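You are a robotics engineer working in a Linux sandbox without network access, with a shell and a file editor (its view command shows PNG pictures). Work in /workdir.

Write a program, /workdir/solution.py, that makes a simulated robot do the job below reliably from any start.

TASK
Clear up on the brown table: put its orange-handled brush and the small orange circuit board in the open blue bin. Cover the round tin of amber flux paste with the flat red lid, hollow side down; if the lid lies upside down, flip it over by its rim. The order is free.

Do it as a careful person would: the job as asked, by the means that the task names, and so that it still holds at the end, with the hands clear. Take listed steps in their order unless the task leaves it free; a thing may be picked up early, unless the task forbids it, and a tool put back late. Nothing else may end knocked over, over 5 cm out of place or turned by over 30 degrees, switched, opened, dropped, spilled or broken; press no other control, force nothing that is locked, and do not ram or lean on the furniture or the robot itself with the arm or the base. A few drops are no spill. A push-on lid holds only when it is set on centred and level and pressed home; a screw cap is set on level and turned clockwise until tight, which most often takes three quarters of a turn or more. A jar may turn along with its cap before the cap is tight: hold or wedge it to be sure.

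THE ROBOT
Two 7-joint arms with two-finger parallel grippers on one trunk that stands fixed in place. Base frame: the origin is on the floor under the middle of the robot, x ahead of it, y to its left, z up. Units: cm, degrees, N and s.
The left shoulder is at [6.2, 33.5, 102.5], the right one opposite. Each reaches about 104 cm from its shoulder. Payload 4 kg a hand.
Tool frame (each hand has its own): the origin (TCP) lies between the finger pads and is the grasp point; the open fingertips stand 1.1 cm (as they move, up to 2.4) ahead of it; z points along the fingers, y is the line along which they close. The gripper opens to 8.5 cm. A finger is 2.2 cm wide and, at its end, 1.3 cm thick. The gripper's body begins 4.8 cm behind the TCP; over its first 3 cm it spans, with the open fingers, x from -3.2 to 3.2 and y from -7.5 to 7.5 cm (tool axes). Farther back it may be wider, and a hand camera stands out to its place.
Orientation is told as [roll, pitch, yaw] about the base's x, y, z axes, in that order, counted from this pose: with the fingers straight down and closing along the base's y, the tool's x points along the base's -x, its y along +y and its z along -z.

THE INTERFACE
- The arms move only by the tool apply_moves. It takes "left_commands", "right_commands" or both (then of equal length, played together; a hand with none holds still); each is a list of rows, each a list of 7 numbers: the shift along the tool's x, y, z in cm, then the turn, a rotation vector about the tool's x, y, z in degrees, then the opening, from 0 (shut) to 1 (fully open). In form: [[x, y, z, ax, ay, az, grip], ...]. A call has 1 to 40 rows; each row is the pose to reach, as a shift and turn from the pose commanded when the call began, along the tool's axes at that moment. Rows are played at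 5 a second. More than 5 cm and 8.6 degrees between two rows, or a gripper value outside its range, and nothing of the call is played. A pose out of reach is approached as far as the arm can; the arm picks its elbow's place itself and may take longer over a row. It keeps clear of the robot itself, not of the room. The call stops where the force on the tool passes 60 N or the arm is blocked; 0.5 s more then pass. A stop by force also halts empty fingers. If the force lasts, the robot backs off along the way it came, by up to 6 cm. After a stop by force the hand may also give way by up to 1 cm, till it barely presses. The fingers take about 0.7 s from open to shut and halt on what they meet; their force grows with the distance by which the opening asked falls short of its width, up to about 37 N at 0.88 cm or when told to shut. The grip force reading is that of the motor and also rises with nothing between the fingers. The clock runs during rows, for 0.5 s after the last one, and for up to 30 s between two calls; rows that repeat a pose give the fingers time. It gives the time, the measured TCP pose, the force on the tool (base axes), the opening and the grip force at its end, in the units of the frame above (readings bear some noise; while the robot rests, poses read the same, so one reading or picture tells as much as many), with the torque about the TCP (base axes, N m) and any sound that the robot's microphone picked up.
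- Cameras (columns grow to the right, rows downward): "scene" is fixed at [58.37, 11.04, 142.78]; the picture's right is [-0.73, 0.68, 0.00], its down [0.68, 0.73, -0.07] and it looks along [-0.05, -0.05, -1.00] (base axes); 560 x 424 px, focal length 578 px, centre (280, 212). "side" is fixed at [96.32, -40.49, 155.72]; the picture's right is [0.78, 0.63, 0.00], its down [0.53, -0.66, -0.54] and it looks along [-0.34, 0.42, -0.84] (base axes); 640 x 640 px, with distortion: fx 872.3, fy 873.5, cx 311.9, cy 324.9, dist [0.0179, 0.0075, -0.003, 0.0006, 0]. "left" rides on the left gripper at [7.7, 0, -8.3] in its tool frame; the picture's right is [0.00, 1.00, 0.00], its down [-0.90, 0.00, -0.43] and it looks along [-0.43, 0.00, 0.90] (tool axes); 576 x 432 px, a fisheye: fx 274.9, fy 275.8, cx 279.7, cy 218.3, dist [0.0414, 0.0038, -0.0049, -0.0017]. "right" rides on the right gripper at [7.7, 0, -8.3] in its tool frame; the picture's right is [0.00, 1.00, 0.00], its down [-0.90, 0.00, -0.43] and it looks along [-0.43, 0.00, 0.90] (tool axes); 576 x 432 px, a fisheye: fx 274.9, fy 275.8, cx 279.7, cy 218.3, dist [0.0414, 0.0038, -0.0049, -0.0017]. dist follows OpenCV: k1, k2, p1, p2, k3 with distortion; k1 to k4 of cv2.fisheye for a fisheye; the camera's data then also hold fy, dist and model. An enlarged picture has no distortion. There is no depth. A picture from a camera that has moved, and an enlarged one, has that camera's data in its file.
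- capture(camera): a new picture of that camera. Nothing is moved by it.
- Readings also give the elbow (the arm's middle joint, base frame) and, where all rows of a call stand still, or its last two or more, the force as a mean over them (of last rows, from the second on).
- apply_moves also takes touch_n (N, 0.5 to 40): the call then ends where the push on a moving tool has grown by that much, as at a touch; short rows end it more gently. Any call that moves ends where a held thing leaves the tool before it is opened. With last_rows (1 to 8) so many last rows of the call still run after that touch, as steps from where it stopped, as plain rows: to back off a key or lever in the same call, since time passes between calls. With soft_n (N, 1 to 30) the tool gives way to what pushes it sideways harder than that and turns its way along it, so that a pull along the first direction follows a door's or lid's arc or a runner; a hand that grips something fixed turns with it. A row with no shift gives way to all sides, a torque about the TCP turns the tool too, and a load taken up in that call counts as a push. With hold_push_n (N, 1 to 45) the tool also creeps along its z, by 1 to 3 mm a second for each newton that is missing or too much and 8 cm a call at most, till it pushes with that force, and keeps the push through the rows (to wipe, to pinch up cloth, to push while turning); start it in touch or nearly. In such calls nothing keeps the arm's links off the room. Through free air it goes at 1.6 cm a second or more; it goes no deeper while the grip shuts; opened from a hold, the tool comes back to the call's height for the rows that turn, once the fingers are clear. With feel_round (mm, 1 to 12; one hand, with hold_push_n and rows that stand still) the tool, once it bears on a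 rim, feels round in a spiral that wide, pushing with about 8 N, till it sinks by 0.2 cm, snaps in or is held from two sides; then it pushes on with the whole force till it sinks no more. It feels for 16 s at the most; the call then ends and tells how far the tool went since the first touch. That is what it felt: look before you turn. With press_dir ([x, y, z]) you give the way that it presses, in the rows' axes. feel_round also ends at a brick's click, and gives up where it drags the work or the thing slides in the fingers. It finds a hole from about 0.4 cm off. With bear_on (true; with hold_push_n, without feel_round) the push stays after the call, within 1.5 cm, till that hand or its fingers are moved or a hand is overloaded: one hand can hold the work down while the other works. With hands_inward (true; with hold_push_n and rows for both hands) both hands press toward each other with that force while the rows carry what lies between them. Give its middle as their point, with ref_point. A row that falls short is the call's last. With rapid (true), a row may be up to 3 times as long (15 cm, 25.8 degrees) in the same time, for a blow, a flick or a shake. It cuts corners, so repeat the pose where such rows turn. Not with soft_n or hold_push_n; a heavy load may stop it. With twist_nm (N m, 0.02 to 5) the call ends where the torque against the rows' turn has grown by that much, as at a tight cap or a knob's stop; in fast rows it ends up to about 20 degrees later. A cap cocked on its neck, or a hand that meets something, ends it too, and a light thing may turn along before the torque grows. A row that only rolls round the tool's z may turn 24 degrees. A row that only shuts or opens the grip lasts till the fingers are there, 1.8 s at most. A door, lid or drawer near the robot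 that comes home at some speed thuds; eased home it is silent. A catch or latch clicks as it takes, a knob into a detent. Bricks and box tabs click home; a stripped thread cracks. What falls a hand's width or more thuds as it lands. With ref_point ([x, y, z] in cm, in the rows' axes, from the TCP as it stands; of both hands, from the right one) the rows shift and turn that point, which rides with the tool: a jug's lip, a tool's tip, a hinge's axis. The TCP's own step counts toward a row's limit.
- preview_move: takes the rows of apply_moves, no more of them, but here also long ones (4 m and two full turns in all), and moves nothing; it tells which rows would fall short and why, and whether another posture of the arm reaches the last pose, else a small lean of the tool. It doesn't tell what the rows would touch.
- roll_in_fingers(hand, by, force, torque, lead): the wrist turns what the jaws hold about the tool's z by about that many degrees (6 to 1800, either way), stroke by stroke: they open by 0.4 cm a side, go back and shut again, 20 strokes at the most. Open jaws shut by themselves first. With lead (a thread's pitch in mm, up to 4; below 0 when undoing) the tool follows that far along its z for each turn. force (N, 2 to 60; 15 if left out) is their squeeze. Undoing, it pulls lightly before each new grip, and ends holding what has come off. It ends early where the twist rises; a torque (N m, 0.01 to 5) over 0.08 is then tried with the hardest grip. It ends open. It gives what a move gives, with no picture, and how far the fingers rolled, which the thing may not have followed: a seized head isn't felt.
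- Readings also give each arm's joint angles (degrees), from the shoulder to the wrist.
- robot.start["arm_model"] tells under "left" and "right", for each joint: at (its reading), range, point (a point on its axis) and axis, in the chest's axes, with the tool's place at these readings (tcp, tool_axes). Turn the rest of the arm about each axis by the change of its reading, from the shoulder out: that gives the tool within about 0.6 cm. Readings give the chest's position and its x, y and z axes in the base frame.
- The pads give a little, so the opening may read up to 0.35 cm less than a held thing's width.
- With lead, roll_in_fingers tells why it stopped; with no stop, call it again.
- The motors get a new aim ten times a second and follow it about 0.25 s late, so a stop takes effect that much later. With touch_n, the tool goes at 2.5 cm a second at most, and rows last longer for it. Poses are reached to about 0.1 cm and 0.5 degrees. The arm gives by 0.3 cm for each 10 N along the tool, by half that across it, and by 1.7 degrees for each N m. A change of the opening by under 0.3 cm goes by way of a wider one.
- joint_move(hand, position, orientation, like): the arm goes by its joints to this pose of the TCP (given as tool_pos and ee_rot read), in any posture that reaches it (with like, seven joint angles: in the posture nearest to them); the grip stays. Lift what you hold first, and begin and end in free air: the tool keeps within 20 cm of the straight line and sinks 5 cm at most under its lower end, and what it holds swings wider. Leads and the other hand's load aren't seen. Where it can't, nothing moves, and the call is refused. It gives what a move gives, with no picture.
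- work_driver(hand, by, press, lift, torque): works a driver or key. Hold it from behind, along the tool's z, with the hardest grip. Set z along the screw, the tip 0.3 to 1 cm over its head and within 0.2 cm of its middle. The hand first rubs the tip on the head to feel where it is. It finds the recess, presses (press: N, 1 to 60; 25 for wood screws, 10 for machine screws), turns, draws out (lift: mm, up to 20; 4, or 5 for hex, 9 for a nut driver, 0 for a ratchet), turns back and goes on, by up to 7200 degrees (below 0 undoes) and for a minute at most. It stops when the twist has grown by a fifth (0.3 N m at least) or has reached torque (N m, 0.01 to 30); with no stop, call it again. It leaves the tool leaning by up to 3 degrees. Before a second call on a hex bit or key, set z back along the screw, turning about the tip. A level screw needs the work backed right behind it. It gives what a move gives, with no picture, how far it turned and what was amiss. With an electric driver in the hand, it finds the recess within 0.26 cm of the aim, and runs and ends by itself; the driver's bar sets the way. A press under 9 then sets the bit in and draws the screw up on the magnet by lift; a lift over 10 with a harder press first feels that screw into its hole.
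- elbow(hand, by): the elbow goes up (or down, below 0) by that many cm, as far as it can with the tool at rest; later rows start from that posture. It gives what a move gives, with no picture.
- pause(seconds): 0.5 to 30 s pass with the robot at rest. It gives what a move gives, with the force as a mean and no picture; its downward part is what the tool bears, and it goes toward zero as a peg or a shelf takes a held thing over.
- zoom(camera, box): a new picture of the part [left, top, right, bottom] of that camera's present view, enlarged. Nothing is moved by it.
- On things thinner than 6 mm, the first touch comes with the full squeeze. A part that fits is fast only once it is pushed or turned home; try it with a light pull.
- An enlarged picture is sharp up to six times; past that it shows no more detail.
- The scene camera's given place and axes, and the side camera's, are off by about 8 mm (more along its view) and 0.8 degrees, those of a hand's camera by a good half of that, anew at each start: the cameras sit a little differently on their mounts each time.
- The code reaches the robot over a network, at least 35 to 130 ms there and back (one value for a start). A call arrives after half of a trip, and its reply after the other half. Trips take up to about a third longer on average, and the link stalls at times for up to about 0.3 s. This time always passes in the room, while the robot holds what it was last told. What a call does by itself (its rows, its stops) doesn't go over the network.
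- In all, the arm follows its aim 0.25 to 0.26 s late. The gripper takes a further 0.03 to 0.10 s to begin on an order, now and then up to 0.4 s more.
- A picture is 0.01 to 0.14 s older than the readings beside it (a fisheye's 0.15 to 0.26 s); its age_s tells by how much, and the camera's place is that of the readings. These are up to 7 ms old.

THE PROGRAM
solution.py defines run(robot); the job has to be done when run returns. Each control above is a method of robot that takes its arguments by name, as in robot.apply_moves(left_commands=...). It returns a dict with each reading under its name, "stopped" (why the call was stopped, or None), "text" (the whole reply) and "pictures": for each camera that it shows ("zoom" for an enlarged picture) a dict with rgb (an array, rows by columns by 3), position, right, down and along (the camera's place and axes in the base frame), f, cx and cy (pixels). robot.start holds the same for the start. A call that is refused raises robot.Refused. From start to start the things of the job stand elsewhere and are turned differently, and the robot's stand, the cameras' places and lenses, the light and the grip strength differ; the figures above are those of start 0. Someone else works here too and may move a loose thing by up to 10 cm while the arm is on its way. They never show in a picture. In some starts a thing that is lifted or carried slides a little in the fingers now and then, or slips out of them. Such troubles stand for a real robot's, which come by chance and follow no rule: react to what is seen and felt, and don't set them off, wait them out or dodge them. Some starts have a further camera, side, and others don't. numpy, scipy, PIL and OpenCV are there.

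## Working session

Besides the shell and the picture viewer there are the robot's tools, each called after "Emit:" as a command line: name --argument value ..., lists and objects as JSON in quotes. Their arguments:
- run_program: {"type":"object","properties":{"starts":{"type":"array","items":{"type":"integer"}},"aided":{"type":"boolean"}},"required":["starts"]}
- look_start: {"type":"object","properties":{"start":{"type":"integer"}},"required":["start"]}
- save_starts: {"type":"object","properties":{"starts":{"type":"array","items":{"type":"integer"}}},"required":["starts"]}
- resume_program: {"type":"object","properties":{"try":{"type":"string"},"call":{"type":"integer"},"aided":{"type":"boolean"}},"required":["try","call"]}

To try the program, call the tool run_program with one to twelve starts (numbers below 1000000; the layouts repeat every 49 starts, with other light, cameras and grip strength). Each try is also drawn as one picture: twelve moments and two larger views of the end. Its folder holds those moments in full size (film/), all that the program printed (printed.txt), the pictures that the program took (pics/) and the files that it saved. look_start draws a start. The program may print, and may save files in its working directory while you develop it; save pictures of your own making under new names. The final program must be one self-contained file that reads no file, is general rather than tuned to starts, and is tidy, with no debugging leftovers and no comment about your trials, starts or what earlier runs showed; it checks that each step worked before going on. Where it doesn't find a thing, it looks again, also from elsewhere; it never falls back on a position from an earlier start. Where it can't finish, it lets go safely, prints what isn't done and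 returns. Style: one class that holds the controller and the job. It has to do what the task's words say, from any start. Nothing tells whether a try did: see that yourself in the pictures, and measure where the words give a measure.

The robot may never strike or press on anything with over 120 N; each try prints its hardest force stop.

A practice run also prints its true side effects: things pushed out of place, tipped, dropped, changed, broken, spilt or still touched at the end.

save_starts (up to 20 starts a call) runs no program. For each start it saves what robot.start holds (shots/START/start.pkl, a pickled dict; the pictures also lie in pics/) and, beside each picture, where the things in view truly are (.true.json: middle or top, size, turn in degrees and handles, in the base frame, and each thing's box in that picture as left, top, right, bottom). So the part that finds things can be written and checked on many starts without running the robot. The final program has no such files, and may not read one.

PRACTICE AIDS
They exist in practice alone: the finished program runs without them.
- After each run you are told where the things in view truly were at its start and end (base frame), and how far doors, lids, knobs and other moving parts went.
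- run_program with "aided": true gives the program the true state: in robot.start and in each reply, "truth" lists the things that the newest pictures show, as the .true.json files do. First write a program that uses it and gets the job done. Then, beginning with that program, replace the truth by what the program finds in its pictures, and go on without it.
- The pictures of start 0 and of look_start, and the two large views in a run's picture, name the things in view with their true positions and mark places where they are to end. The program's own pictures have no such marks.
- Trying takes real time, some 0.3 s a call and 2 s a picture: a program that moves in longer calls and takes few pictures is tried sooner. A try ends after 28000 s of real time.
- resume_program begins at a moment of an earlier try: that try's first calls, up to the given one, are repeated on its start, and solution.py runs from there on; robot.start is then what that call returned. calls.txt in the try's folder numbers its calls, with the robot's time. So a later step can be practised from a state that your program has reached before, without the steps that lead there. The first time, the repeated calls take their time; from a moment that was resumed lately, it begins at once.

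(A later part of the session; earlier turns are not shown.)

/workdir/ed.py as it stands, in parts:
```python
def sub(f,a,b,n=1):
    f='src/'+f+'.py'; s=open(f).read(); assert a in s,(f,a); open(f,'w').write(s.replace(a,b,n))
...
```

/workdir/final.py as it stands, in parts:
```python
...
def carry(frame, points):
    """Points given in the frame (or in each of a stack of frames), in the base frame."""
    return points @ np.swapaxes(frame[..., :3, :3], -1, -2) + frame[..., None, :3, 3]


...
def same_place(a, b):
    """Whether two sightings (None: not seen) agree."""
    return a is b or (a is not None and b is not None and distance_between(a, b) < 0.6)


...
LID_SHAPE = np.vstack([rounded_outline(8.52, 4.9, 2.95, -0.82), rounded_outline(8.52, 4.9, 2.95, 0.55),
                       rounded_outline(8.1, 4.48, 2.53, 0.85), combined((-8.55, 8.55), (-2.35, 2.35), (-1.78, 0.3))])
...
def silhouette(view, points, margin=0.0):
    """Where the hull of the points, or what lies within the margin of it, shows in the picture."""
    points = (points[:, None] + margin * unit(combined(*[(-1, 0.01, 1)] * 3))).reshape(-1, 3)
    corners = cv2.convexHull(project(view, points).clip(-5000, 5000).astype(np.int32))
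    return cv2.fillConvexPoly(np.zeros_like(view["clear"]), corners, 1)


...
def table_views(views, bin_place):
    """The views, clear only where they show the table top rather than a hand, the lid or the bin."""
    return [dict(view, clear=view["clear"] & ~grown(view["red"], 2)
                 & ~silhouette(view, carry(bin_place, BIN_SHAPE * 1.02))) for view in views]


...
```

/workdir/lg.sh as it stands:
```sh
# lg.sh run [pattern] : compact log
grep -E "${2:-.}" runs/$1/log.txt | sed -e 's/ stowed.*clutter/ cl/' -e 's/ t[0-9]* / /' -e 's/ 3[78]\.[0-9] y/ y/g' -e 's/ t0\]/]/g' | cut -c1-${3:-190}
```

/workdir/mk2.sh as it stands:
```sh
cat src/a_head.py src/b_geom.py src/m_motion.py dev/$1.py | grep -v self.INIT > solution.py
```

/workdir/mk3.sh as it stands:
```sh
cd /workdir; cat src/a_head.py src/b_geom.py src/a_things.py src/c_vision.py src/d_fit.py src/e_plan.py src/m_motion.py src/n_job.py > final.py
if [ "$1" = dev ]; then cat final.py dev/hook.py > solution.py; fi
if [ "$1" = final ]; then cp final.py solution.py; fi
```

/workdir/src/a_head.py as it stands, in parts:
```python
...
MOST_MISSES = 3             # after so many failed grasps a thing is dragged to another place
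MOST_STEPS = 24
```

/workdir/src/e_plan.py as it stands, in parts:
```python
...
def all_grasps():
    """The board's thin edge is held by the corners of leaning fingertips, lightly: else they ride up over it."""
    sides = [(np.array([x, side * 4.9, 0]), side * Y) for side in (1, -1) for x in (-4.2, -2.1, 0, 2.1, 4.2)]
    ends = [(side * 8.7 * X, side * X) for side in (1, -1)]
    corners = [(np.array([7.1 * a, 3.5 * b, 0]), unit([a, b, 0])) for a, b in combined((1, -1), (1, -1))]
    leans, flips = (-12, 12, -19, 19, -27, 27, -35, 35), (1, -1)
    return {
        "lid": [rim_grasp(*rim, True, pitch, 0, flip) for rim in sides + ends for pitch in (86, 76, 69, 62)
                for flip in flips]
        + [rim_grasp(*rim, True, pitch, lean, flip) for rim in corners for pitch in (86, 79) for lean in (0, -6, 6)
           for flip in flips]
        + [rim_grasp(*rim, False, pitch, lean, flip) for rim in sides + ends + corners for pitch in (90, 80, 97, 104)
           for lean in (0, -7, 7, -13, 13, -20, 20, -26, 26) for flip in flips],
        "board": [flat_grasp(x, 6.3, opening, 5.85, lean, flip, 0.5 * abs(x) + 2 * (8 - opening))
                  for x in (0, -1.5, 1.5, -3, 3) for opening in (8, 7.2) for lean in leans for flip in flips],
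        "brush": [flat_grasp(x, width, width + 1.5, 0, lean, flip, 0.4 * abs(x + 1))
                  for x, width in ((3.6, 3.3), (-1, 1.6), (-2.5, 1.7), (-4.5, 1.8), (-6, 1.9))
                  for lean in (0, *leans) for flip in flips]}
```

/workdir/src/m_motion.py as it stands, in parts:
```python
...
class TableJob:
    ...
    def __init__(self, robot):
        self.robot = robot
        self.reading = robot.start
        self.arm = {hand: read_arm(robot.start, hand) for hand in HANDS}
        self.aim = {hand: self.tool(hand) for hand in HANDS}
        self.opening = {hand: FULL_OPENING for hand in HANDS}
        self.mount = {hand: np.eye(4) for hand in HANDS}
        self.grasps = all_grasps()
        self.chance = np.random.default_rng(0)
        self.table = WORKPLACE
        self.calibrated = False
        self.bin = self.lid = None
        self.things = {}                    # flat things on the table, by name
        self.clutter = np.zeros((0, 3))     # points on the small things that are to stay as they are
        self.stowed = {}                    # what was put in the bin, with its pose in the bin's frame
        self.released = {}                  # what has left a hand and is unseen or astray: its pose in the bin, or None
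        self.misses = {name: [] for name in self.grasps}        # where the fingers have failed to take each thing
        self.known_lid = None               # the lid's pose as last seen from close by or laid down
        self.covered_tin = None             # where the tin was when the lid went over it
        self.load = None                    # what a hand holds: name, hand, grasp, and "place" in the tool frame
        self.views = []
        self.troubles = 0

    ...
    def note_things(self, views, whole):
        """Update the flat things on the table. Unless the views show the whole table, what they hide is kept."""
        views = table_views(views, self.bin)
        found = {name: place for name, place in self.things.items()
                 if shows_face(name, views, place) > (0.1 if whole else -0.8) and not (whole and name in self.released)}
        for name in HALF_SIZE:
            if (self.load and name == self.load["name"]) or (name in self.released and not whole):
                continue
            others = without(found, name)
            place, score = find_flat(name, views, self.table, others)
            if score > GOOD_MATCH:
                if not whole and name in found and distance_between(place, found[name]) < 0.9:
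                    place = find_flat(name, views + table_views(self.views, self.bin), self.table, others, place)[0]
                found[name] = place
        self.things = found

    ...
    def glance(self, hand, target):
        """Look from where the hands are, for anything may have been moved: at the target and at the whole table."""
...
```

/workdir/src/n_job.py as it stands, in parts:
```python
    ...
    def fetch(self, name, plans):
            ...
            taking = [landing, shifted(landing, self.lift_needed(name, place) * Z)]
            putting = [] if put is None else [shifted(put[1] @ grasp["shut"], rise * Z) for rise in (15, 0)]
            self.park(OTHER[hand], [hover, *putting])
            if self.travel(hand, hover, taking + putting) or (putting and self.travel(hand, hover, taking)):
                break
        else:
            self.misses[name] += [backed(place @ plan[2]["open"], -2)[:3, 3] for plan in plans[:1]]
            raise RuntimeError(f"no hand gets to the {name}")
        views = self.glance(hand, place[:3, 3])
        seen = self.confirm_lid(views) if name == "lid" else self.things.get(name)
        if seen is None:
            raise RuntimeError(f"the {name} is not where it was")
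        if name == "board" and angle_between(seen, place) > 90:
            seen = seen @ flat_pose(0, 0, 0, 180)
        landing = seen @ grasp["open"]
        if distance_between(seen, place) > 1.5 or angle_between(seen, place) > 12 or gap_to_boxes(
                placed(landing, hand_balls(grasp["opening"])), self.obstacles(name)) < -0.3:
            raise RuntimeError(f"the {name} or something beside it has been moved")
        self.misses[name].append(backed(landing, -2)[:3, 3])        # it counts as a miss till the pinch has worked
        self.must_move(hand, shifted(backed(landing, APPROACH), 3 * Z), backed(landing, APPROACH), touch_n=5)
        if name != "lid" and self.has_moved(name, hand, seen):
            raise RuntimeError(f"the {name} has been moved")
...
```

```bash
cd /workdir && cat ed.py && cat > e12.py <<'EOF'
from ed import *
sub('m_motion.py','''        views = table_views(views, self.bin)
        found = {name''','''        views = table_views(views, self.bin)
        if self.lid is not None:        # a highlight on the lid may look orange
            views = [dict(view, clear=view["clear"] & ~silhouette(view, carry(self.lid, LID_SHAPE))) for view in views]
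        found = {name''')
sub('m_motion.py','''        self.load = None                    # what a hand holds''','''        self.vanished_tin = None            # where the tin was when it went out of sight under the hovering lid
        self.load = None                    # what a hand holds''')
sub('n_job.py','''            self.glance(hand, place[:3, 3])
            lowered, others''','''            self.glance(hand, place[:3, 3])
            if name == "lid" and tin is not None and "tin" not in self.things:
                if same_place(tin, self.vanished_tin):      # gone twice from the same place: the lid's shadow hides it
                    self.things["tin"] = tin
                self.vanished_tin = tin
            lowered, others''')
sub('a_head.py','MOST_STEPS = 24','MOST_STEPS = 32')
sub('e_plan.py','0.4 * abs(x + 1))','0.5 * max(0, -1 - x))')
EOF
sed -n 1,20p ed.py
```

```text
def sub(f,a,b,n=1):
    f='src/'+f+'.py'; s=open(f).read(); assert a in s,(f,a); open(f,'w').write(s.replace(a,b,n))
def block(f,a,b,new):
    f='src/'+f+'.py'; s=open(f).read(); i=s.index(a); j=s.index(b,i+1) if b else len(s); open(f,'w').write(s[:i]+new+s[j:])
def sub(f,a,b,n=1):
    f='src/'+f+'.py'; s=open(f).read(); assert a in s,(f,a); open(f,'w').write(s.replace(a,b,n))
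def block(f,a,b,new):
    f='src/'+f+'.py'; s=open(f).read(); i=s.index(a); j=s.index(b,i+1) if b else len(s); open(f,'w').write(s[:i]+new+s[j:])
```

```bash
cd /workdir && sed -i "s/\.py','/','/" e12.py && python3 e12.py && sh mk3.sh dev && diff solution_038.py final.py; awk 'length>120' final.py | wc -l
```

```text
40c40
< MOST_STEPS = 24
---
> MOST_STEPS = 32
823c823
<         "brush": [flat_grasp(x, width, width + 1.5, 0, lean, flip, 0.4 * abs(x + 1))
---
>         "brush": [flat_grasp(x, width, width + 1.5, 0, lean, flip, 0.5 * max(0, -1 - x))
851a852
>         self.vanished_tin = None            # where the tin was when it went out of sight under the hovering lid
1058a1060,1061
>         if self.lid is not None:        # a highlight on the lid may look orange
>             views = [dict(view, clear=view["clear"] & ~silhouette(view, carry(self.lid, LID_SHAPE))) for view in views]
1589a1593,1596
>             if name == "lid" and tin is not None and "tin" not in self.things:
>                 if same_place(tin, self.vanished_tin):      # gone twice from the same place: the lid's shadow hides it
>                     self.things["tin"] = tin
>                 self.vanished_tin = tin
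0
```

Emit:
run_program --starts '[317,319,324,325,326,327,328,329,330,331,332,333]' --aided true

```text
start 317: the program ran to its end; ended at 246 s after 147 calls; force stops 0; side effects: none; picture: runs/041_start317/film.png
truly, at the start (base frame, cm): flat brush middle [49.1, -7.3, 38.5], turned 16.0 degrees; parts bin middle [63.4, 11.4, 44.2], turned -82.0 degrees; audio board middle [53.7, -17.1, 38.7], turned 97.0 degrees; lid middle [59.9, 8.6, 46.1], turned -82.0 degrees; tin of flux paste middle [67.8, -6.4, 38.8], turned -83.0 degrees; piece of sleeving middle [44.7, -15.4, 38.3]; fan rotor middle [56.3, -48.0, 39.4], turned to -0.0 degrees (shut 0.0, open 360.0); brass lug middle [49.5, -11.2, 38.1], turned -89.0 degrees
truly, at the end (base frame, cm): flat brush middle [63.3, 11.1, 38.9], turned 7.0 degrees; parts bin middle [63.4, 11.3, 44.2], turned -82.0 degrees; audio board middle [60.2, 10.8, 40.1], turned 128.0 degrees; lid middle [67.7, -6.7, 39.8], turned -120.0 degrees; tin of flux paste middle [67.8, -6.4, 38.8], turned -83.0 degrees; piece of sleeving middle [44.7, -15.4, 38.3]; brass lug middle [49.5, -11.2, 38.1], turned -89.0 degrees; screw middle [42.2, -7.4, 38.3], turned -170.0 degrees
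truly, parts that move: fan rotor turns from 0 (shut) to 360 (open) degrees: -0 at the start, -0 to -0 on the way, -0 at the end; fan head turns from 0 (shut) to 25 (open) degrees: -0 at the start, -0 to -0 on the way, -0 at the end; small pliers handle turns from 0 (shut) to 30 (open) degrees: 0 at the start, 0 to 0 on the way, 0 at the end
The job is done.

start 319: the program ran to its end; ended at 313 s after 185 calls; force stops 0; side effects: none; picture: runs/041_start319/film.png
truly, at the start (base frame, cm): flat brush middle [54.1, 2.7, 38.5], turned 16.0 degrees; parts bin middle [73.5, 17.5, 44.2], turned 0.0 degrees; audio board middle [47.4, 17.0, 38.7], turned 70.0 degrees; lid middle [55.5, 19.0, 39.9], turned -101.0 degrees; tin of flux paste middle [60.3, 12.4, 38.8], turned -90.0 degrees; piece of sleeving middle [49.7, -5.4, 38.3]; brass lug middle [54.5, -1.2, 38.1], turned -89.0 degrees; screw middle [47.2, 2.6, 38.3], turned -170.0 degrees; brown table middle [60.9, 9.1, 19.0], turned -90.0 degrees; long screwdriver middle [68.7, 62.0, 35.9], turned 6.0 degrees
truly, at the end (base frame, cm): flat brush middle [73.5, 17.6, 38.9], turned -60.0 degrees; parts bin middle [73.5, 17.5, 44.2], turned 0.0 degrees; audio board middle [73.4, 14.7, 40.2], turned 45.0 degrees; lid middle [60.3, 12.4, 39.8], turned 90.0 degrees; tin of flux paste middle [60.3, 12.4, 38.8], turned -90.0 degrees; piece of sleeving middle [49.7, -5.4, 38.3]; fan rotor middle [61.3, -38.0, 39.4], turned to -0.0 degrees (shut 0.0, open 360.0); brass lug middle [54.5, -1.2, 38.1], turned -89.0 degrees
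truly, parts that move: fan rotor turns from 0 (shut) to 360 (open) degrees: -0 at the start, -0 to -0 on the way, -0 at the end; fan head turns from 0 (shut) to 25 (open) degrees: -0 at the start, -0 to -0 on the way, -0 at the end; small pliers handle turns from 0 (shut) to 30 (open) degrees: 0 at the start, 0 to 0 on the way, 0 at the end
The job is done.

start 324: the program ran to its end; ended at 315 s after 170 calls; force stops 0; side effects: none; picture: runs/041_start324/film.png
truly, at the start (base frame, cm): flat brush middle [49.1, 2.7, 38.5], turned 16.0 degrees; parts bin middle [68.9, 13.8, 44.2], turned 5.0 degrees; audio board middle [50.9, 18.6, 38.7], turned 12.0 degrees; lid middle [52.6, 21.1, 39.6], turned -85.0 degrees; tin of flux paste middle [65.6, -5.1, 38.8], turned -67.0 degrees; piece of sleeving middle [44.7, -5.4, 38.3]; brass lug middle [49.5, -1.2, 38.1], turned -89.0 degrees; fan rotor middle [56.3, -38.0, 39.4], turned to -0.0 degrees (shut 0.0, open 360.0); screw middle [42.2, 2.6, 38.3], turned -170.0 degrees; fan head middle [63.5, -40.5, 37.3], turned to -0.0 degrees (shut 0.0, open 25.0)
truly, at the end (base frame, cm): flat brush middle [67.9, 13.7, 38.9], turned -69.0 degrees; parts bin middle [68.9, 13.8, 44.2], turned 5.0 degrees; audio board middle [69.0, 10.8, 40.2], turned 36.0 degrees; lid middle [65.7, -4.9, 39.8], turned 174.0 degrees; tin of flux paste middle [65.6, -5.1, 38.8], turned -67.0 degrees; fan rotor middle [56.3, -38.0, 39.4], turned to -0.0 degrees (shut 0.0, open 360.0); piece of sleeving middle [44.7, -5.4, 38.3]; brass lug middle [49.5, -1.2, 38.1], turned -89.0 degrees
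truly, parts that move: fan rotor turns from 0 (shut) to 360 (open) degrees: -0 at the start, -0 to -0 on the way, -0 at the end; fan head turns from 0 (shut) to 25 (open) degrees: -0 at the start, -0 to -0 on the way, -0 at the end
The job is done.

start 325: the program ran to its end; ended at 123 s after 75 calls; force stops 0; side effects: spares box/cap is still touched; picture: runs/041_start325/film.png
truly, at the start (base frame, cm): flat brush middle [54.1, -2.3, 38.5], turned 16.0 degrees; parts bin middle [70.0, 17.9, 44.2], turned 87.0 degrees; audio board middle [60.1, -7.5, 38.7], turned -89.0 degrees; lid middle [67.7, 18.0, 39.2], turned 149.0 degrees; tin of flux paste middle [73.5, -4.1, 38.8], turned 93.0 degrees; piece of sleeving middle [49.7, -10.4, 38.3]; brass lug middle [54.5, -6.2, 38.1], turned -89.0 degrees; screw middle [47.2, -2.4, 38.3], turned -170.0 degrees
truly, at the end (base frame, cm): flat brush middle [54.1, -2.3, 38.5], turned 16.0 degrees; parts bin middle [70.0, 17.7, 44.2], turned 87.0 degrees; audio board middle [60.1, -7.5, 38.7], turned -89.0 degrees; lid middle [53.8, -2.8, 63.2], turned -3.0 degrees; tin of flux paste middle [73.5, -4.1, 38.8], turned 93.0 degrees; piece of sleeving middle [49.7, -10.4, 38.3]; screw middle [47.2, -2.4, 38.3], turned -170.0 degrees; brass lug middle [54.5, -6.2, 38.1], turned -89.0 degrees; brown table middle [60.9, 4.1, 19.0], turned -90.0 degrees
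truly, parts that move: fan rotor turns from 0 (shut) to 360 (open) degrees: -0 at the start, -0 to -0 on the way, -0 at the end; small pliers handle turns from 0 (shut) to 30 (open) degrees: 0 at the start, 0 to 0 on the way, 0 at the end
Trying again: there is no place to put the lid
Trying again: there is no place to put the lid
Trying again: there is no place to put the lid
Trying again: there is no place to lay the lid down
Trying again: there is no place to lay the lid down
Trying again: there is no place to lay the lid down
Trying again: there is no place to lay the lid down
Trying again: there is no place to lay the lid down
Trying again: there is no place to lay the lid down
Trying again: there is no place to lay the lid down
Trying again: there is no place to lay the lid down
Trying again: there is no place to lay the lid down
Trying again: there is no place to lay the lid down
Trying again: there is no place to lay the lid down
Trying again: there is no place to lay the lid down
Trying again: there is no place to lay the lid down
Trying again: there is no place to lay the lid down
Trying again: there is no place to lay the lid down
Trying again: there is no place to lay the lid down
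Trying again: there is no place to lay the lid down
Trying again: there is no place to lay the lid down
Trying again: there is no place to lay the lid down
Trying again: there is no place to lay the lid down
Trying again: there is no place to lay the lid down
Trying again: there is no place to lay the lid down
Trying again: there is no place to lay the lid down
Trying again: there is no place to lay the lid down
Trying again: there is no place to lay the lid down
Trying again: there is no place to lay the lid down
Trying again: there is no place to lay the lid down
Trying again: there is no place to lay the lid down
Trying again: there is no place to lay the lid down
Trying again: there is no place to lay the lid down
Not done: the board

start 326: the program ran to its end; ended at 395 s after 208 calls; force stops 0; side effects: none; picture: runs/041_start326/film.png
truly, at the start (base frame, cm): flat brush middle [49.1, -7.3, 38.5], turned 16.0 degrees; parts bin middle [61.2, 11.2, 44.2], turned 64.0 degrees; audio board middle [55.1, -12.5, 38.7], turned -89.0 degrees; lid middle [61.4, 6.9, 46.5], turned -63.0 degrees; tin of flux paste middle [71.4, -18.3, 38.8], turned -98.0 degrees; piece of sleeving middle [44.7, -15.4, 38.3]; brass lug middle [49.5, -11.2, 38.1], turned -89.0 degrees; screw middle [42.2, -7.4, 38.3], turned -170.0 degrees
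truly, at the end (base frame, cm): flat brush middle [61.6, 11.8, 38.9], turned -12.0 degrees; parts bin middle [61.1, 11.0, 44.2], turned 64.0 degrees; audio board middle [60.9, 10.8, 40.2], turned -70.0 degrees; lid middle [71.1, -18.1, 39.7], turned -138.0 degrees; tin of flux paste middle [71.4, -18.3, 38.8], turned -98.0 degrees; piece of sleeving middle [44.7, -15.4, 38.3]; brass lug middle [49.3, -11.2, 38.1], turned -88.0 degrees; screw middle [42.2, -7.4, 38.3], turned -170.0 degrees
truly, parts that move: fan rotor turns from 0 (shut) to 360 (open) degrees: -0 at the start, -0 to -0 on the way, -0 at the end; fan head turns from 0 (shut) to 25 (open) degrees: -0 at the start, -0 to -0 on the way, -0 at the end; small pliers handle turns from 0 (shut) to 30 (open) degrees: 0 at the start, 0 to 0 on the way, 0 at the end
Trying again: the board has left the fingers
Trying again: the board has left the fingers
The job is done.

start 327: the program ran to its end; ended at 308 s after 167 calls; force stops 0; side effects: none; picture: runs/041_start327/film.png
truly, at the start (base frame, cm): flat brush middle [49.1, -2.3, 38.5], turned 16.0 degrees; parts bin middle [68.5, 12.5, 44.2], turned 0.0 degrees; audio board middle [49.5, 15.2, 38.7], turned -133.0 degrees; lid middle [51.4, 12.3, 39.5], turned -91.0 degrees; tin of flux paste middle [69.1, -6.6, 38.8], turned -132.0 degrees; piece of sleeving middle [44.7, -10.4, 38.3]; brass lug middle [49.5, -6.2, 38.1], turned -89.0 degrees; screw middle [42.2, -2.4, 38.3], turned -170.0 degrees
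truly, at the end (base frame, cm): flat brush middle [68.4, 12.6, 38.9], turned -75.0 degrees; parts bin middle [68.5, 12.5, 44.2], turned 0.0 degrees; audio board middle [68.3, 9.7, 40.2], turned -134.0 degrees; lid middle [69.1, -6.6, 39.8], turned 168.0 degrees; tin of flux paste middle [69.1, -6.6, 38.8], turned -132.0 degrees; piece of sleeving middle [44.7, -10.4, 38.3]; brass lug middle [49.5, -6.2, 38.1], turned -89.0 degrees; fan rotor middle [56.3, -43.0, 39.4], turned to -0.0 degrees (shut 0.0, open 360.0)
truly, parts that move: fan rotor turns from 0 (shut) to 360 (open) degrees: -0 at the start, -0 to -0 on the way, -0 at the end; fan head turns from 0 (shut) to 25 (open) degrees: -0 at the start, -0 to -0 on the way, -0 at the end
The job is done.

start 328: the program ran to its end; ended at 258 s after 152 calls; force stops 0; side effects: none; picture: runs/041_start328/film.png
truly, at the start (base frame, cm): flat brush middle [49.1, -2.3, 38.5], turned 16.0 degrees; parts bin middle [66.8, 18.2, 44.2], turned 92.0 degrees; audio board middle [55.1, -7.5, 38.7], turned -89.0 degrees; lid middle [59.2, 12.3, 51.0], turned -90.0 degrees; tin of flux paste middle [64.4, 2.2, 38.8], turned -57.0 degrees; piece of sleeving middle [44.7, -10.4, 38.3]; fan rotor middle [56.3, -43.0, 39.4], turned to -0.0 degrees (shut 0.0, open 360.0); brass lug middle [49.5, -6.2, 38.1], turned -89.0 degrees
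truly, at the end (base frame, cm): flat brush middle [66.5, 18.1, 38.9], turned 16.0 degrees; parts bin middle [66.8, 18.2, 44.2], turned 92.0 degrees; audio board middle [65.1, 18.1, 40.1], turned -58.0 degrees; lid middle [64.7, 2.2, 39.8], turned -35.0 degrees; tin of flux paste middle [64.4, 2.2, 38.8], turned -57.0 degrees; piece of sleeving middle [44.7, -10.4, 38.3]; brass lug middle [49.2, -6.2, 38.1], turned -89.0 degrees; fan rotor middle [56.3, -43.0, 39.4], turned to -0.0 degrees (shut 0.0, open 360.0); screw middle [42.2, -2.4, 38.3], turned -170.0 degrees
truly, parts that move: fan rotor turns from 0 (shut) to 360 (open) degrees: -0 at the start, -0 to -0 on the way, -0 at the end; small pliers handle turns from 0 (shut) to 30 (open) degrees: 0 at the start, 0 to 0 on the way, 0 at the end; fan head turns from 0 (shut) to 25 (open) degrees: -0 at the start, -0 to -0 on the way, -0 at the end
The job is done.

start 329: the program ran to its end; ended at 399 s after 210 calls; force stops 0; side effects: none; picture: runs/041_start329/film.png
truly, at the start (base frame, cm): flat brush middle [54.1, -2.3, 38.5], turned 16.0 degrees; parts bin middle [73.5, 12.5, 44.2], turned 0.0 degrees; audio board middle [58.3, 9.6, 38.7], turned 178.0 degrees; lid middle [56.2, 12.8, 39.4], turned -92.0 degrees; tin of flux paste middle [71.0, -7.0, 38.8], turned 68.0 degrees; piece of sleeving middle [49.7, -10.4, 38.3]; brass lug middle [54.5, -6.2, 38.1], turned -89.0 degrees; fan rotor middle [61.3, -43.0, 39.4], turned to -0.0 degrees (shut 0.0, open 360.0)
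truly, at the end (base frame, cm): flat brush middle [73.6, 12.8, 38.9], turned -61.0 degrees; parts bin middle [73.5, 12.5, 44.2], turned 0.0 degrees; audio board middle [74.4, 12.2, 40.1], turned 90.0 degrees; lid middle [71.2, -6.9, 39.8], turned 175.0 degrees; tin of flux paste middle [71.0, -7.0, 38.8], turned 68.0 degrees; piece of sleeving middle [49.7, -10.4, 38.3]; brass lug middle [54.5, -6.2, 38.1], turned -89.0 degrees; screw middle [47.2, -2.4, 38.3], turned -170.0 degrees
truly, parts that move: fan rotor turns from 0 (shut) to 360 (open) degrees: -0 at the start, -0 to -0 on the way, -0 at the end; fan head turns from 0 (shut) to 25 (open) degrees: -0 at the start, -0 to -0 on the way, -0 at the end
Trying again: the lid has left the fingers
Not done: the brush

start 330: the program ran to its end; ended at 251 s after 144 calls; force stops 0; side effects: none; picture: runs/041_start330/film.png
truly, at the start (base frame, cm): flat brush middle [49.1, -2.3, 38.5], turned 16.0 degrees; parts bin middle [67.2, 18.5, 44.2], turned 87.0 degrees; audio board middle [57.6, -12.8, 38.7], turned 5.0 degrees; lid middle [58.3, 7.3, 46.0], turned -83.0 degrees; tin of flux paste middle [67.9, -1.4, 38.8], turned 113.0 degrees; fan rotor middle [56.3, -43.0, 39.4], turned to -0.0 degrees (shut 0.0, open 360.0)
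truly, at the end (base frame, cm): flat brush middle [67.0, 18.6, 38.9], turned -3.0 degrees; parts bin middle [67.2, 18.5, 44.2], turned 87.0 degrees; audio board middle [70.1, 18.4, 40.2], turned 59.0 degrees; lid middle [67.9, -1.5, 39.8], turned -37.0 degrees; tin of flux paste middle [67.9, -1.4, 38.8], turned 113.0 degrees; piece of sleeving middle [44.7, -10.4, 38.3]; brass lug middle [49.5, -6.2, 38.1], turned -89.0 degrees; fan rotor middle [56.3, -43.0, 39.4], turned to -0.0 degrees (shut 0.0, open 360.0)
truly, parts that move: fan rotor turns from 0 (shut) to 360 (open) degrees: -0 at the start, -0 to -0 on the way, -0 at the end; small pliers handle turns from 0 (shut) to 30 (open) degrees: 0 at the start, 0 to 0 on the way, 0 at the end; fan head turns from 0 (shut) to 25 (open) degrees: -0 at the start, -0 to -0 on the way, -0 at the end
The job is done.

start 331: the program ran to its end; ended at 361 s after 202 calls; force stops 0; side effects: none; picture: runs/041_start331/film.png
truly, at the start (base frame, cm): flat brush middle [49.1, -2.3, 38.5], turned 16.0 degrees; parts bin middle [58.0, 16.8, 44.2], turned 69.0 degrees; audio board middle [54.8, -13.2, 38.7], turned -104.0 degrees; lid middle [59.3, 12.5, 46.7], turned -82.0 degrees; tin of flux paste middle [73.6, -9.5, 38.8], turned -75.0 degrees; screw middle [42.2, -2.4, 38.3], turned -170.0 degrees; piece of sleeving middle [44.7, -10.4, 38.3]; brass lug middle [49.5, -6.2, 38.1], turned -89.0 degrees
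truly, at the end (base frame, cm): flat brush middle [57.7, 16.7, 38.9], turned -20.0 degrees; parts bin middle [58.0, 16.8, 44.2], turned 69.0 degrees; audio board middle [60.8, 15.5, 40.2], turned -141.0 degrees; lid middle [73.7, -9.8, 39.6], turned 161.0 degrees; tin of flux paste middle [73.6, -9.5, 38.8], turned -75.0 degrees; piece of sleeving middle [44.7, -10.4, 38.3]; brass lug middle [49.5, -6.2, 38.1], turned -89.0 degrees; fan rotor middle [56.3, -43.0, 39.4], turned to -0.0 degrees (shut 0.0, open 360.0); screw middle [42.2, -2.4, 38.3], turned -170.0 degrees
truly, parts that move: fan rotor turns from 0 (shut) to 360 (open) degrees: -0 at the start, -0 to -0 on the way, -0 at the end; fan head turns from 0 (shut) to 25 (open) degrees: -0 at the start, -0 to -0 on the way, -0 at the end
Trying again: the brush has left the fingers
Trying again: the brush has left the fingers
The job is done.

start 332: the program ran to its end; ended at 243 s after 140 calls; force stops 0; side effects: none; picture: runs/041_start332/film.png
truly, at the start (base frame, cm): flat brush middle [54.1, -2.3, 38.5], turned 16.0 degrees; parts bin middle [58.5, 14.1, 44.2], turned -76.0 degrees; audio board middle [60.1, -7.5, 38.7], turned -89.0 degrees; lid middle [64.6, 12.7, 46.4], turned -90.0 degrees; tin of flux paste middle [77.8, 8.2, 38.8], turned 80.0 degrees; piece of sleeving middle [49.7, -10.4, 38.3]; brass lug middle [54.5, -6.2, 38.1], turned -89.0 degrees
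truly, at the end (base frame, cm): flat brush middle [58.3, 14.0, 38.9], turned 13.0 degrees; parts bin middle [58.5, 14.1, 44.2], turned -76.0 degrees; audio board middle [57.1, 13.6, 40.1], turned -46.0 degrees; lid middle [77.2, 7.6, 39.8], turned -108.0 degrees; tin of flux paste middle [77.8, 8.2, 38.8], turned 80.0 degrees; piece of sleeving middle [49.7, -10.4, 38.3]; brass lug middle [54.1, -6.2, 38.1], turned -89.0 degrees; screw middle [47.2, -2.4, 38.3], turned -170.0 degrees
truly, parts that move: fan rotor turns from 0 (shut) to 360 (open) degrees: -0 at the start, -0 to -0 on the way, -0 at the end; fan head turns from 0 (shut) to 25 (open) degrees: -0 at the start, -0 to -0 on the way, -0 at the end
The job is done.

start 333: the program ran to its end; ended at 380 s after 206 calls; force stops 0; side effects: none; picture: runs/041_start333/film.png
truly, at the start (base frame, cm): flat brush middle [49.1, -2.3, 38.5], turned 16.0 degrees; parts bin middle [53.0, 14.8, 44.2], turned -68.0 degrees; audio board middle [70.1, -4.2, 38.7], turned 79.0 degrees; lid middle [59.3, 12.5, 51.3], turned -90.0 degrees; tin of flux paste middle [68.4, -13.1, 38.8], turned 1.0 degrees; piece of sleeving middle [44.7, -10.4, 38.3]; brass lug middle [49.5, -6.2, 38.1], turned -89.0 degrees; screw middle [42.2, -2.3, 38.3], turned -170.0 degrees; fan rotor middle [56.3, -43.0, 39.4], turned to -0.0 degrees (shut 0.0, open 360.0)
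truly, at the end (base frame, cm): flat brush middle [52.9, 14.9, 38.9], turned 22.0 degrees; parts bin middle [53.0, 14.8, 44.2], turned -68.0 degrees; audio board middle [50.2, 13.5, 40.1], turned 82.0 degrees; lid middle [67.7, -13.6, 39.8], turned 169.0 degrees; tin of flux paste middle [68.4, -13.1, 38.8], turned 1.0 degrees; piece of sleeving middle [44.7, -10.4, 38.3]; brass lug middle [49.5, -6.2, 38.1], turned -89.0 degrees; fan rotor middle [56.3, -43.0, 39.4], turned to -0.0 degrees (shut 0.0, open 360.0)
truly, parts that move: fan rotor turns from 0 (shut) to 360 (open) degrees: -0 at the start, -0 to -0 on the way, -0 at the end; fan head turns from 0 (shut) to 25 (open) degrees: -0 at the start, -0 to -0 on the way, -0 at the end
Trying again: the fingers shut on 0.02 cm, not on 1.28 cm
The job is done.
```

```bash
cd /workdir && sh lg.sh 041_start325 . 420 | head -32; echo ....; sh lg.sh 041_start329 'survey|Trying|fetch|lower|done|stop' 200; grep survey runs/041_start329/log.txt | sed 's/.*stowed//'
```

```text
#21 survey v3 bin[69.8 18.0 y87](e-0.21,0.09) lid[67.5 18.1 39.1 y151 t178](e-0.16,0.12,-0.12 t180) board[60.0 -7.4 y1](e-0.05,0.10) brush[54.0 -2.3 y17](e-0.05,0.00) tin[73.6 -4.0 y0](e0.05,0.10) cl 109 
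#21 fetch lid ['9.2 l H', '10.5 l H', '10.5 l H'] 
#29 glance v4 bi li bo br ti 
#30 pinch left tool [72.7 19.9 41.9 y-29 t161] in thing [-3.67  4.18 -2.63] [-0.22  0.24  0.95]  
#32   feel True short [-0.29 -0.02  0.57] 
#34   felt [-0.06 -0.03  0.2 ] w 0.39 
#39 load v5 True moved 1.46 cm 17.3 deg [68.9 17.8 52.8 y154 t162] (e-0.26,-0.12,0.29 t161) w 0.31 
#42 glance v6 bi bo br ti 
#42 hand_over 
#51   no travel right [44.6 -16.5 68.5 y-180 t104] [4.5, 8.7, 11.0, 4.1] ['right hand would fall short: row 5 (row 5: the arm would meet the other arm; short by 3.3 cm and 0.0 degrees; no clear posture reaches the last pose from here; it does with the tool turned by [12.0, 7.0, 5.0] degrees about the base axes)', 'right hand would fall short: row 5 (row 5: the arm would meet the other arm; short by 3.9 cm and 0.0 deg
#56 load v7 True moved 0.19 cm 1.6 deg [54.0 -4.1 62.9 y-1 t90] (e0.08,0.18,-0.08 t91) w 0.31 
#57 pinch right tool [49.3 -5.9 65.4 y179 t103] in thing [0.   5.3  2.21] [ 0.   -0.47 -0.88]  
#59   feel False short [-0.03 -0.05 -0.03] 
#61   felt [ 0.19  0.4  -0.1 ] w 2.03 
#69 load v8 True moved 1.05 cm 23.3 deg [53.8 -2.8 63.1 y-2 t101] (e-0.03,0.04,-0.11 t101) w 2.03 
Trying again: there is no place to put the lid ['deliver']
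#72 load v9 True moved 0.03 cm 0.2 deg [53.8 -2.8 63.1 y-2 t101] (e-0.02,0.00,-0.11 t101) w 2.03 
Trying again: there is no place to put the lid ['deliver']
#75 load v10 True moved 0.00 cm 0.1 deg [53.8 -2.8 63.1 y-2 t101] (e-0.02,0.01,-0.11 t101) w 2.03 
Trying again: there is no place to put the lid ['deliver']
Trying again: there is no place to lay the lid down ['give_up_load']
Trying again: there is no place to lay the lid down ['give_up_load']
Trying again: there is no place to lay the lid down ['give_up_load']
Trying again: there is no place to lay the lid down ['give_up_load']
Trying again: there is no place to lay the lid down ['give_up_load']
Trying again: there is no place to lay the lid down ['give_up_load']
Trying again: there is no place to lay the lid down ['give_up_load']
Trying again: there is no place to lay the lid down ['give_up_load']
Trying again: there is no place to lay the lid down ['give_up_load']
Trying again: there is no place to lay the lid down ['give_up_load']
Trying again: there is no place to lay the lid down ['give_up_load']
Trying again: there is no place to lay the lid down ['give_up_load']
....
#21 survey v3 bin[73.6 12.4 y-0](e0.10,-0.09) lid[56.1 12.8 39.5 y87 t171](e-0.10,-0.04,0.07 t173) brush[54.1 -2.4 y15](e0.05,-0.15) tin[71.0 -7.1 y0](e0.05,-0.15) cl 179 
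#21 fetch brush ['6.0 l T', '6.8 l T', '8.2 l T'] 
#43 lower brush [73.6 12.4 39.6 y-60 t10] tool [74.7 10.4 42.8 y-60 t151] 
#58 survey v8 bi li ti cl 137 
#58 fetch lid ['3.0 l H', '3.0 l H', '3.0 l H'] 
   #72 stop: stopped in row 10 (left hand): the held thing left the tool; the commanded pose is now the 
Trying again: the lid has left the fingers ['begin_next', 'fetch', 'fetch', 'lift_out', 'must_move', 'must_move', 'move', 'play', 'play', 'lose_load']
#84 survey v11 bi lid[55.2 13.2 39.6 y90 t171](e-0.13,0.05,0.03 t171) ti brush[60.4 7.0 y-93](e-12.95,-5.85) cl 134 
#84 fetch lid ['3.0 l H', '3.0 l H', '3.0 l H'] 
   #119 stop: stopped in row 5 (right hand): the held thing left the tool; the commanded pose is now the 
#138 lower lid [71.0 -7.1 39.9 y-6] tool [66.4 -11.7 42.2 y-5 t162] 
#154 survey v20 bi lid[71.1 -7.1 39.8 y-5 t2](e-0.13,-0.21,0.05 t0) brush[60.4 7.0 y-93](e-12.95,-5.85) board[58.1 9.5 y85](e-0.15,-0.05) cl 138 
#154 fetch board ['15.6 l T', '16.0 l T', '16.2 l T'] 
#176 lower board [74.5 12.3 39.2 y-1 t10] tool [76.7 12.1 41.8 y-0 t158] 
#208 survey v28 bi li cl 127 
Not done: the brush is not seen in the bin 
 [] clutter 179 
 ['brush'] clutter 137 
 [] clutter 134 
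 [] clutter 138 
 ['board'] clutter 127 
```

View /workdir/runs/041_start325/film.png

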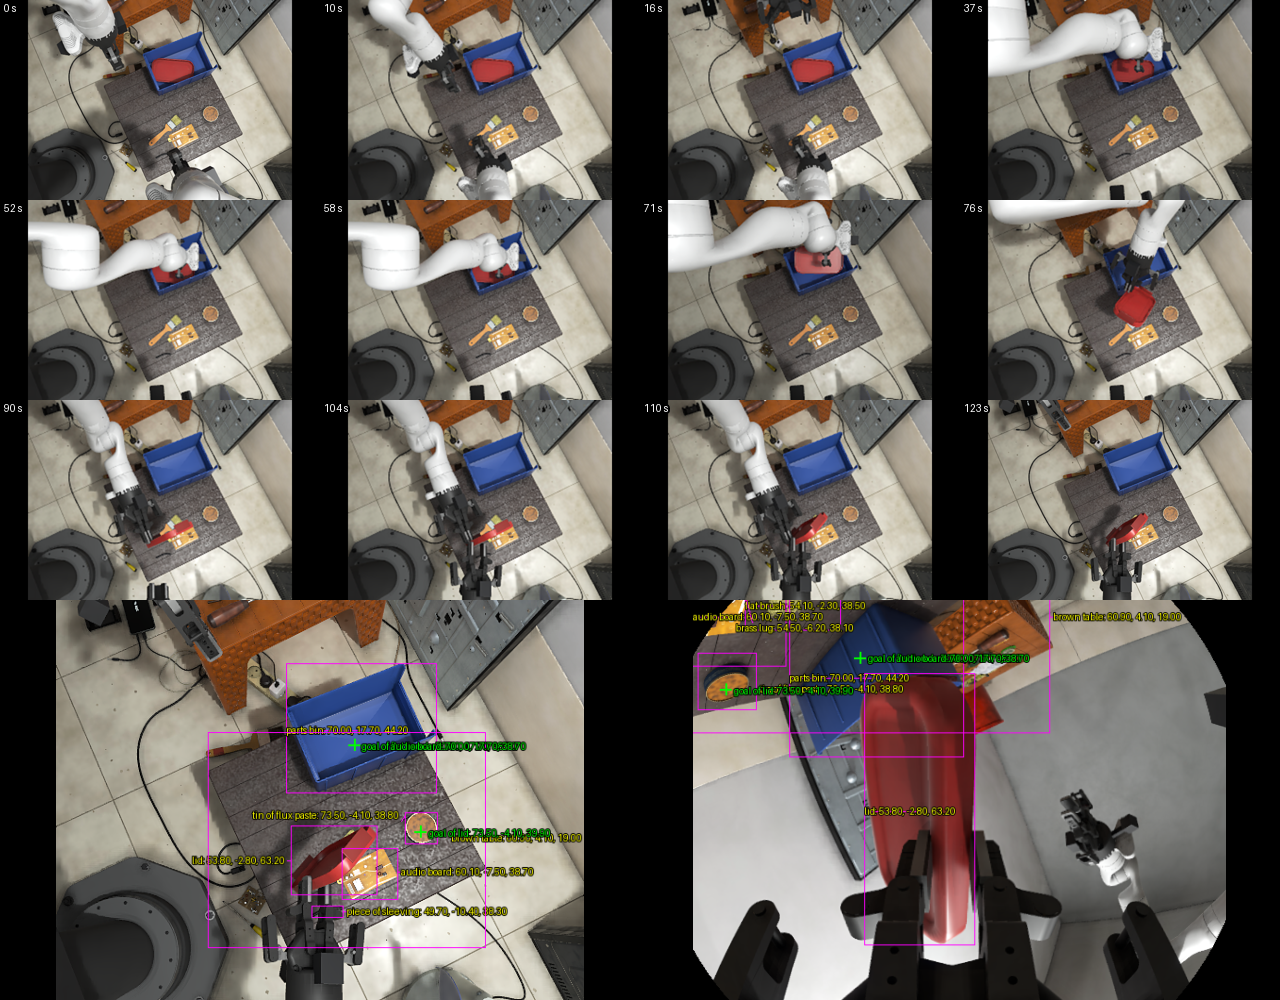

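```bash
cd /workdir && sed -n '/def handovers/,/def grips/p' src/n_job.py | tail -42; sed -n 1,68p src/e_plan.py; sed -n '/^# The lid/,/^# The bin/p' src/a_things.py
```

```text
        holding, destinations = placed(np.linalg.inv(in_hand), hand_balls(2)), self.destinations("lid")
        plans = []
        for grasp in self.grasps["lid"]:
            apart = distance_between(grasp["shut"], np.linalg.inv(in_hand))
            if grasp["top"] and grasp["cost"] < 8 and len(kept) and apart < 11:
                gap = gap_to_balls(placed(grasp["open"], hand_balls(grasp["opening"])), holding)
                taking = places @ grasp["open"]
                totals = (costs + grasp["cost"] + 4 * shortfall(gap, 1.2, 0.3) + apart / 2
                          + sum(self.hand_costs(taker, backed(taking, back), grasp["opening"], boxes, lift=0)
                                for back in (0, LOOKING_DISTANCE))
                          + self.doubt(len(kept)))
                best = totals.argmin()
                puts = np.isfinite(totals[best]) and self.puts(
                    taker, "lid", grasp, np.linalg.inv(grasp["shut"]), destinations, taking[best])
                plans += [(totals[best] + puts[0][0], places[best], grasp, puts[0])] if puts else []
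        return sorted(plans, key=lambda plan: plan[0])[:6]

    # ------------------------------------------------------------ taking and putting

    def pinch(self, hand, place, grasp, firm=True):
        """Feel forward till the fingertips land, and shut them on the thing. Gives its pose as it was felt.

        A thing that isn't firm there would tip before it is felt, so the fingers go hardly past where it is seen.
        """
        landing = place @ grasp["open"]
        self.must_move(hand, backed(landing, 1.1), touch_n=5)
        touched = self.feel_toward(hand, backed(landing, -grasp["beyond"] if firm else -0.12))
        depth = within(landing, self.tool(hand)[:3, 3])[2]
        if depth < -0.6:
            raise RuntimeError("the fingers met something too early")
        place = shifted(place, landing[:3, 2] * (depth + grasp["press"] * touched))
        first, last = place @ grasp["open"], place @ grasp["shut"]
        way = between(first, last, max(distance_between(first, last), 0.01) / 3.5, 90)
        self.play(hand, [first, *way], np.linspace(grasp["opening"], grasp["width"] + 0.1, len(way) + 1))
        self.set_opening(hand, grasp["squeeze"])
        width = self.width(hand)
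        if not self.grips(hand, grasp) or abs(width - grasp["width"]) > 0.75:
            self.play(hand, [last, first], [min(width + 0.5, FULL_OPENING)] * 2)
            raise RuntimeError(f"the fingers shut on {width:.2f} cm, not on {grasp['width']:.2f} cm")
        return place

    def grips(self, hand, grasp):
# ---------------------------------------------------------------- grasps and clearances

def lid_box(place):
    return place @ pose(-0.5 * Z), LID_HALF + [0.2, 0, 0.5]


def lowest(parts):
    return (parts[..., 2] - parts[..., 3]).min(-1)


def gap_to_boxes(parts, boxes):
    """For each set of balls, how far it stays from the nearest of the boxes (pose, half size)."""
    middles, gaps = parts[..., :3].reshape(-1, 3).T.copy(), np.full(parts[..., 0].size, 99.0)
    for place, half in boxes:
        outside = np.abs(place[:3, :3].T @ (middles - place[:3, 3:])) - np.reshape(half, (3, 1))
        gaps = np.minimum(gaps, np.sqrt((np.maximum(outside, 0) ** 2).sum(0)) + np.minimum(outside.max(0), 0))
    return (gaps.reshape(parts.shape[:-1]) - parts[..., 3]).min(-1)


def gap_to_balls(parts, others):
    distance = np.linalg.norm(parts[..., :, None, :3] - others[:, :3], axis=-1)
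    return (distance - parts[..., :, None, 3] - others[:, 3]).min((-1, -2), initial=99)


def shortfall(value, wanted, least):
    """A cost: 0 where the value is as large as wanted, 1 at the least that will do, endless below."""
    return np.where(value < least, np.inf, np.maximum(0, wanted - value) / (wanted - least))


def rim_grasp(edge, normal, top, pitch, lean, flip):
    """A pinch on the lid's rim at the edge point: on the ring from its top side, else on the skirt in its hollow.

    The tool stands at pitch to the lid's plane and leans along the rim. The inner fingertip lands on the panel
    ("open") and slides out to the rim while the fingers close ("shut").
    """
    face, sin, cos = 1 if top else -1, np.sin(np.radians(pitch)), np.cos(np.radians(pitch))
    along = turn(normal, lean) @ (-face * sin * Z - cos * normal)
    axes = axes_from(along, normal * flip)
    at_tab, at_corner = abs(normal[0]) > 0.9, 0 < abs(normal[0]) < 0.9
    ring = RING_WIDTH + (LID_HALF[2] - TOP_PANEL) * cos / sin - 0.35 * at_corner
    thickness = (ring if top else 0.28) + 0.2 * at_tab
    width, opening = (thickness / sin, 2.9 - 0.4 * at_corner) if top else (thickness, 2.0)
    level = (TOP_PANEL if top else HOLLOW_PANEL) + face * (1.1 * abs(np.sin(np.radians(lean))) + 1.15 * max(0, -cos))

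    def tool(inset, gap):
        return pose(edge - inset * normal + level * Z + axes[:, 1] * flip * gap / 2 - along * tip_reach(gap), axes)

    if top:
        cost = abs(pitch - 76) / 9 + abs(lean) / 3 + (1.5 if at_tab else 9 if at_corner else 0.2 * abs(edge[0]))
    else:
        cost = abs(pitch - 90) / 6 + abs(lean) / 14 * (1 - 0.5 * at_tab) + 2 * abs(normal[0] * normal[1])
    return {"open": tool(thickness + (0.6 if top else 0.85), opening), "shut": tool(thickness, width),
            "opening": opening, "width": width, "squeeze": 0, "beyond": 0.5, "press": -0.08, "top": top, "cost": cost,
            "spot": edge - 2 * normal}


def flat_grasp(x, width, opening, squeeze, lean, flip, cost):
    """A grasp across a flat thing, x along it, with the fingertips just off the table and leaning along it."""
    axes = turn(Y, lean) @ turn(Z, 90 - 90 * flip) @ FINGERS_DOWN
    tips = x * X + 1.1 * abs(np.sin(np.radians(lean))) * Z
    return {"open": pose(tips - axes[:, 2] * tip_reach(opening), axes),
            "shut": pose(tips - axes[:, 2] * tip_reach(width), axes),
            "opening": opening, "width": width, "squeeze": squeeze, "beyond": 1.1, "press": 0.18, "top": True,
            "cost": cost + abs(lean) / 14}


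def all_grasps():
    """The board's thin edge is held by the corners of leaning fingertips, lightly: else they ride up over it."""
# The lid's frame lies in the middle of its body: x along it, z out of its top. Its top has a raised ring round a
# sunk panel; its hollow side has a thin skirt, and at each end a tab on which it stands.
LID_HALF = np.array([8.5, 4.9, 0.85])
RING_WIDTH, TOP_PANEL, HOLLOW_PANEL, TAB_END = 1.25, 0.48, 0.18, -1.85
LID_SHAPE = np.vstack([rounded_outline(8.52, 4.9, 2.95, -0.82), rounded_outline(8.52, 4.9, 2.95, 0.55),
                       rounded_outline(8.1, 4.48, 2.53, 0.85), combined((-8.55, 8.55), (-2.35, 2.35), (-1.78, 0.3))])
LID_UNDERSIDE = np.vstack([rounded_outline(8.4, 4.8, 2.85, -0.82),
                           combined(np.arange(-5.5, 5.6, 0.5), (-4.8, 4.8), (-0.82,)),
                           combined((-8.5, 8.5), np.linspace(-2.3, 2.3, 9), (TAB_END, -0.82)),
                           combined(np.arange(-7, 7.1, 0.5), np.arange(-3.5, 3.6, 0.5), (HOLLOW_PANEL,))])

# The bin's frame lies in the middle of its foot, with the low wall toward -y. Boxes are (middle, half size).
```

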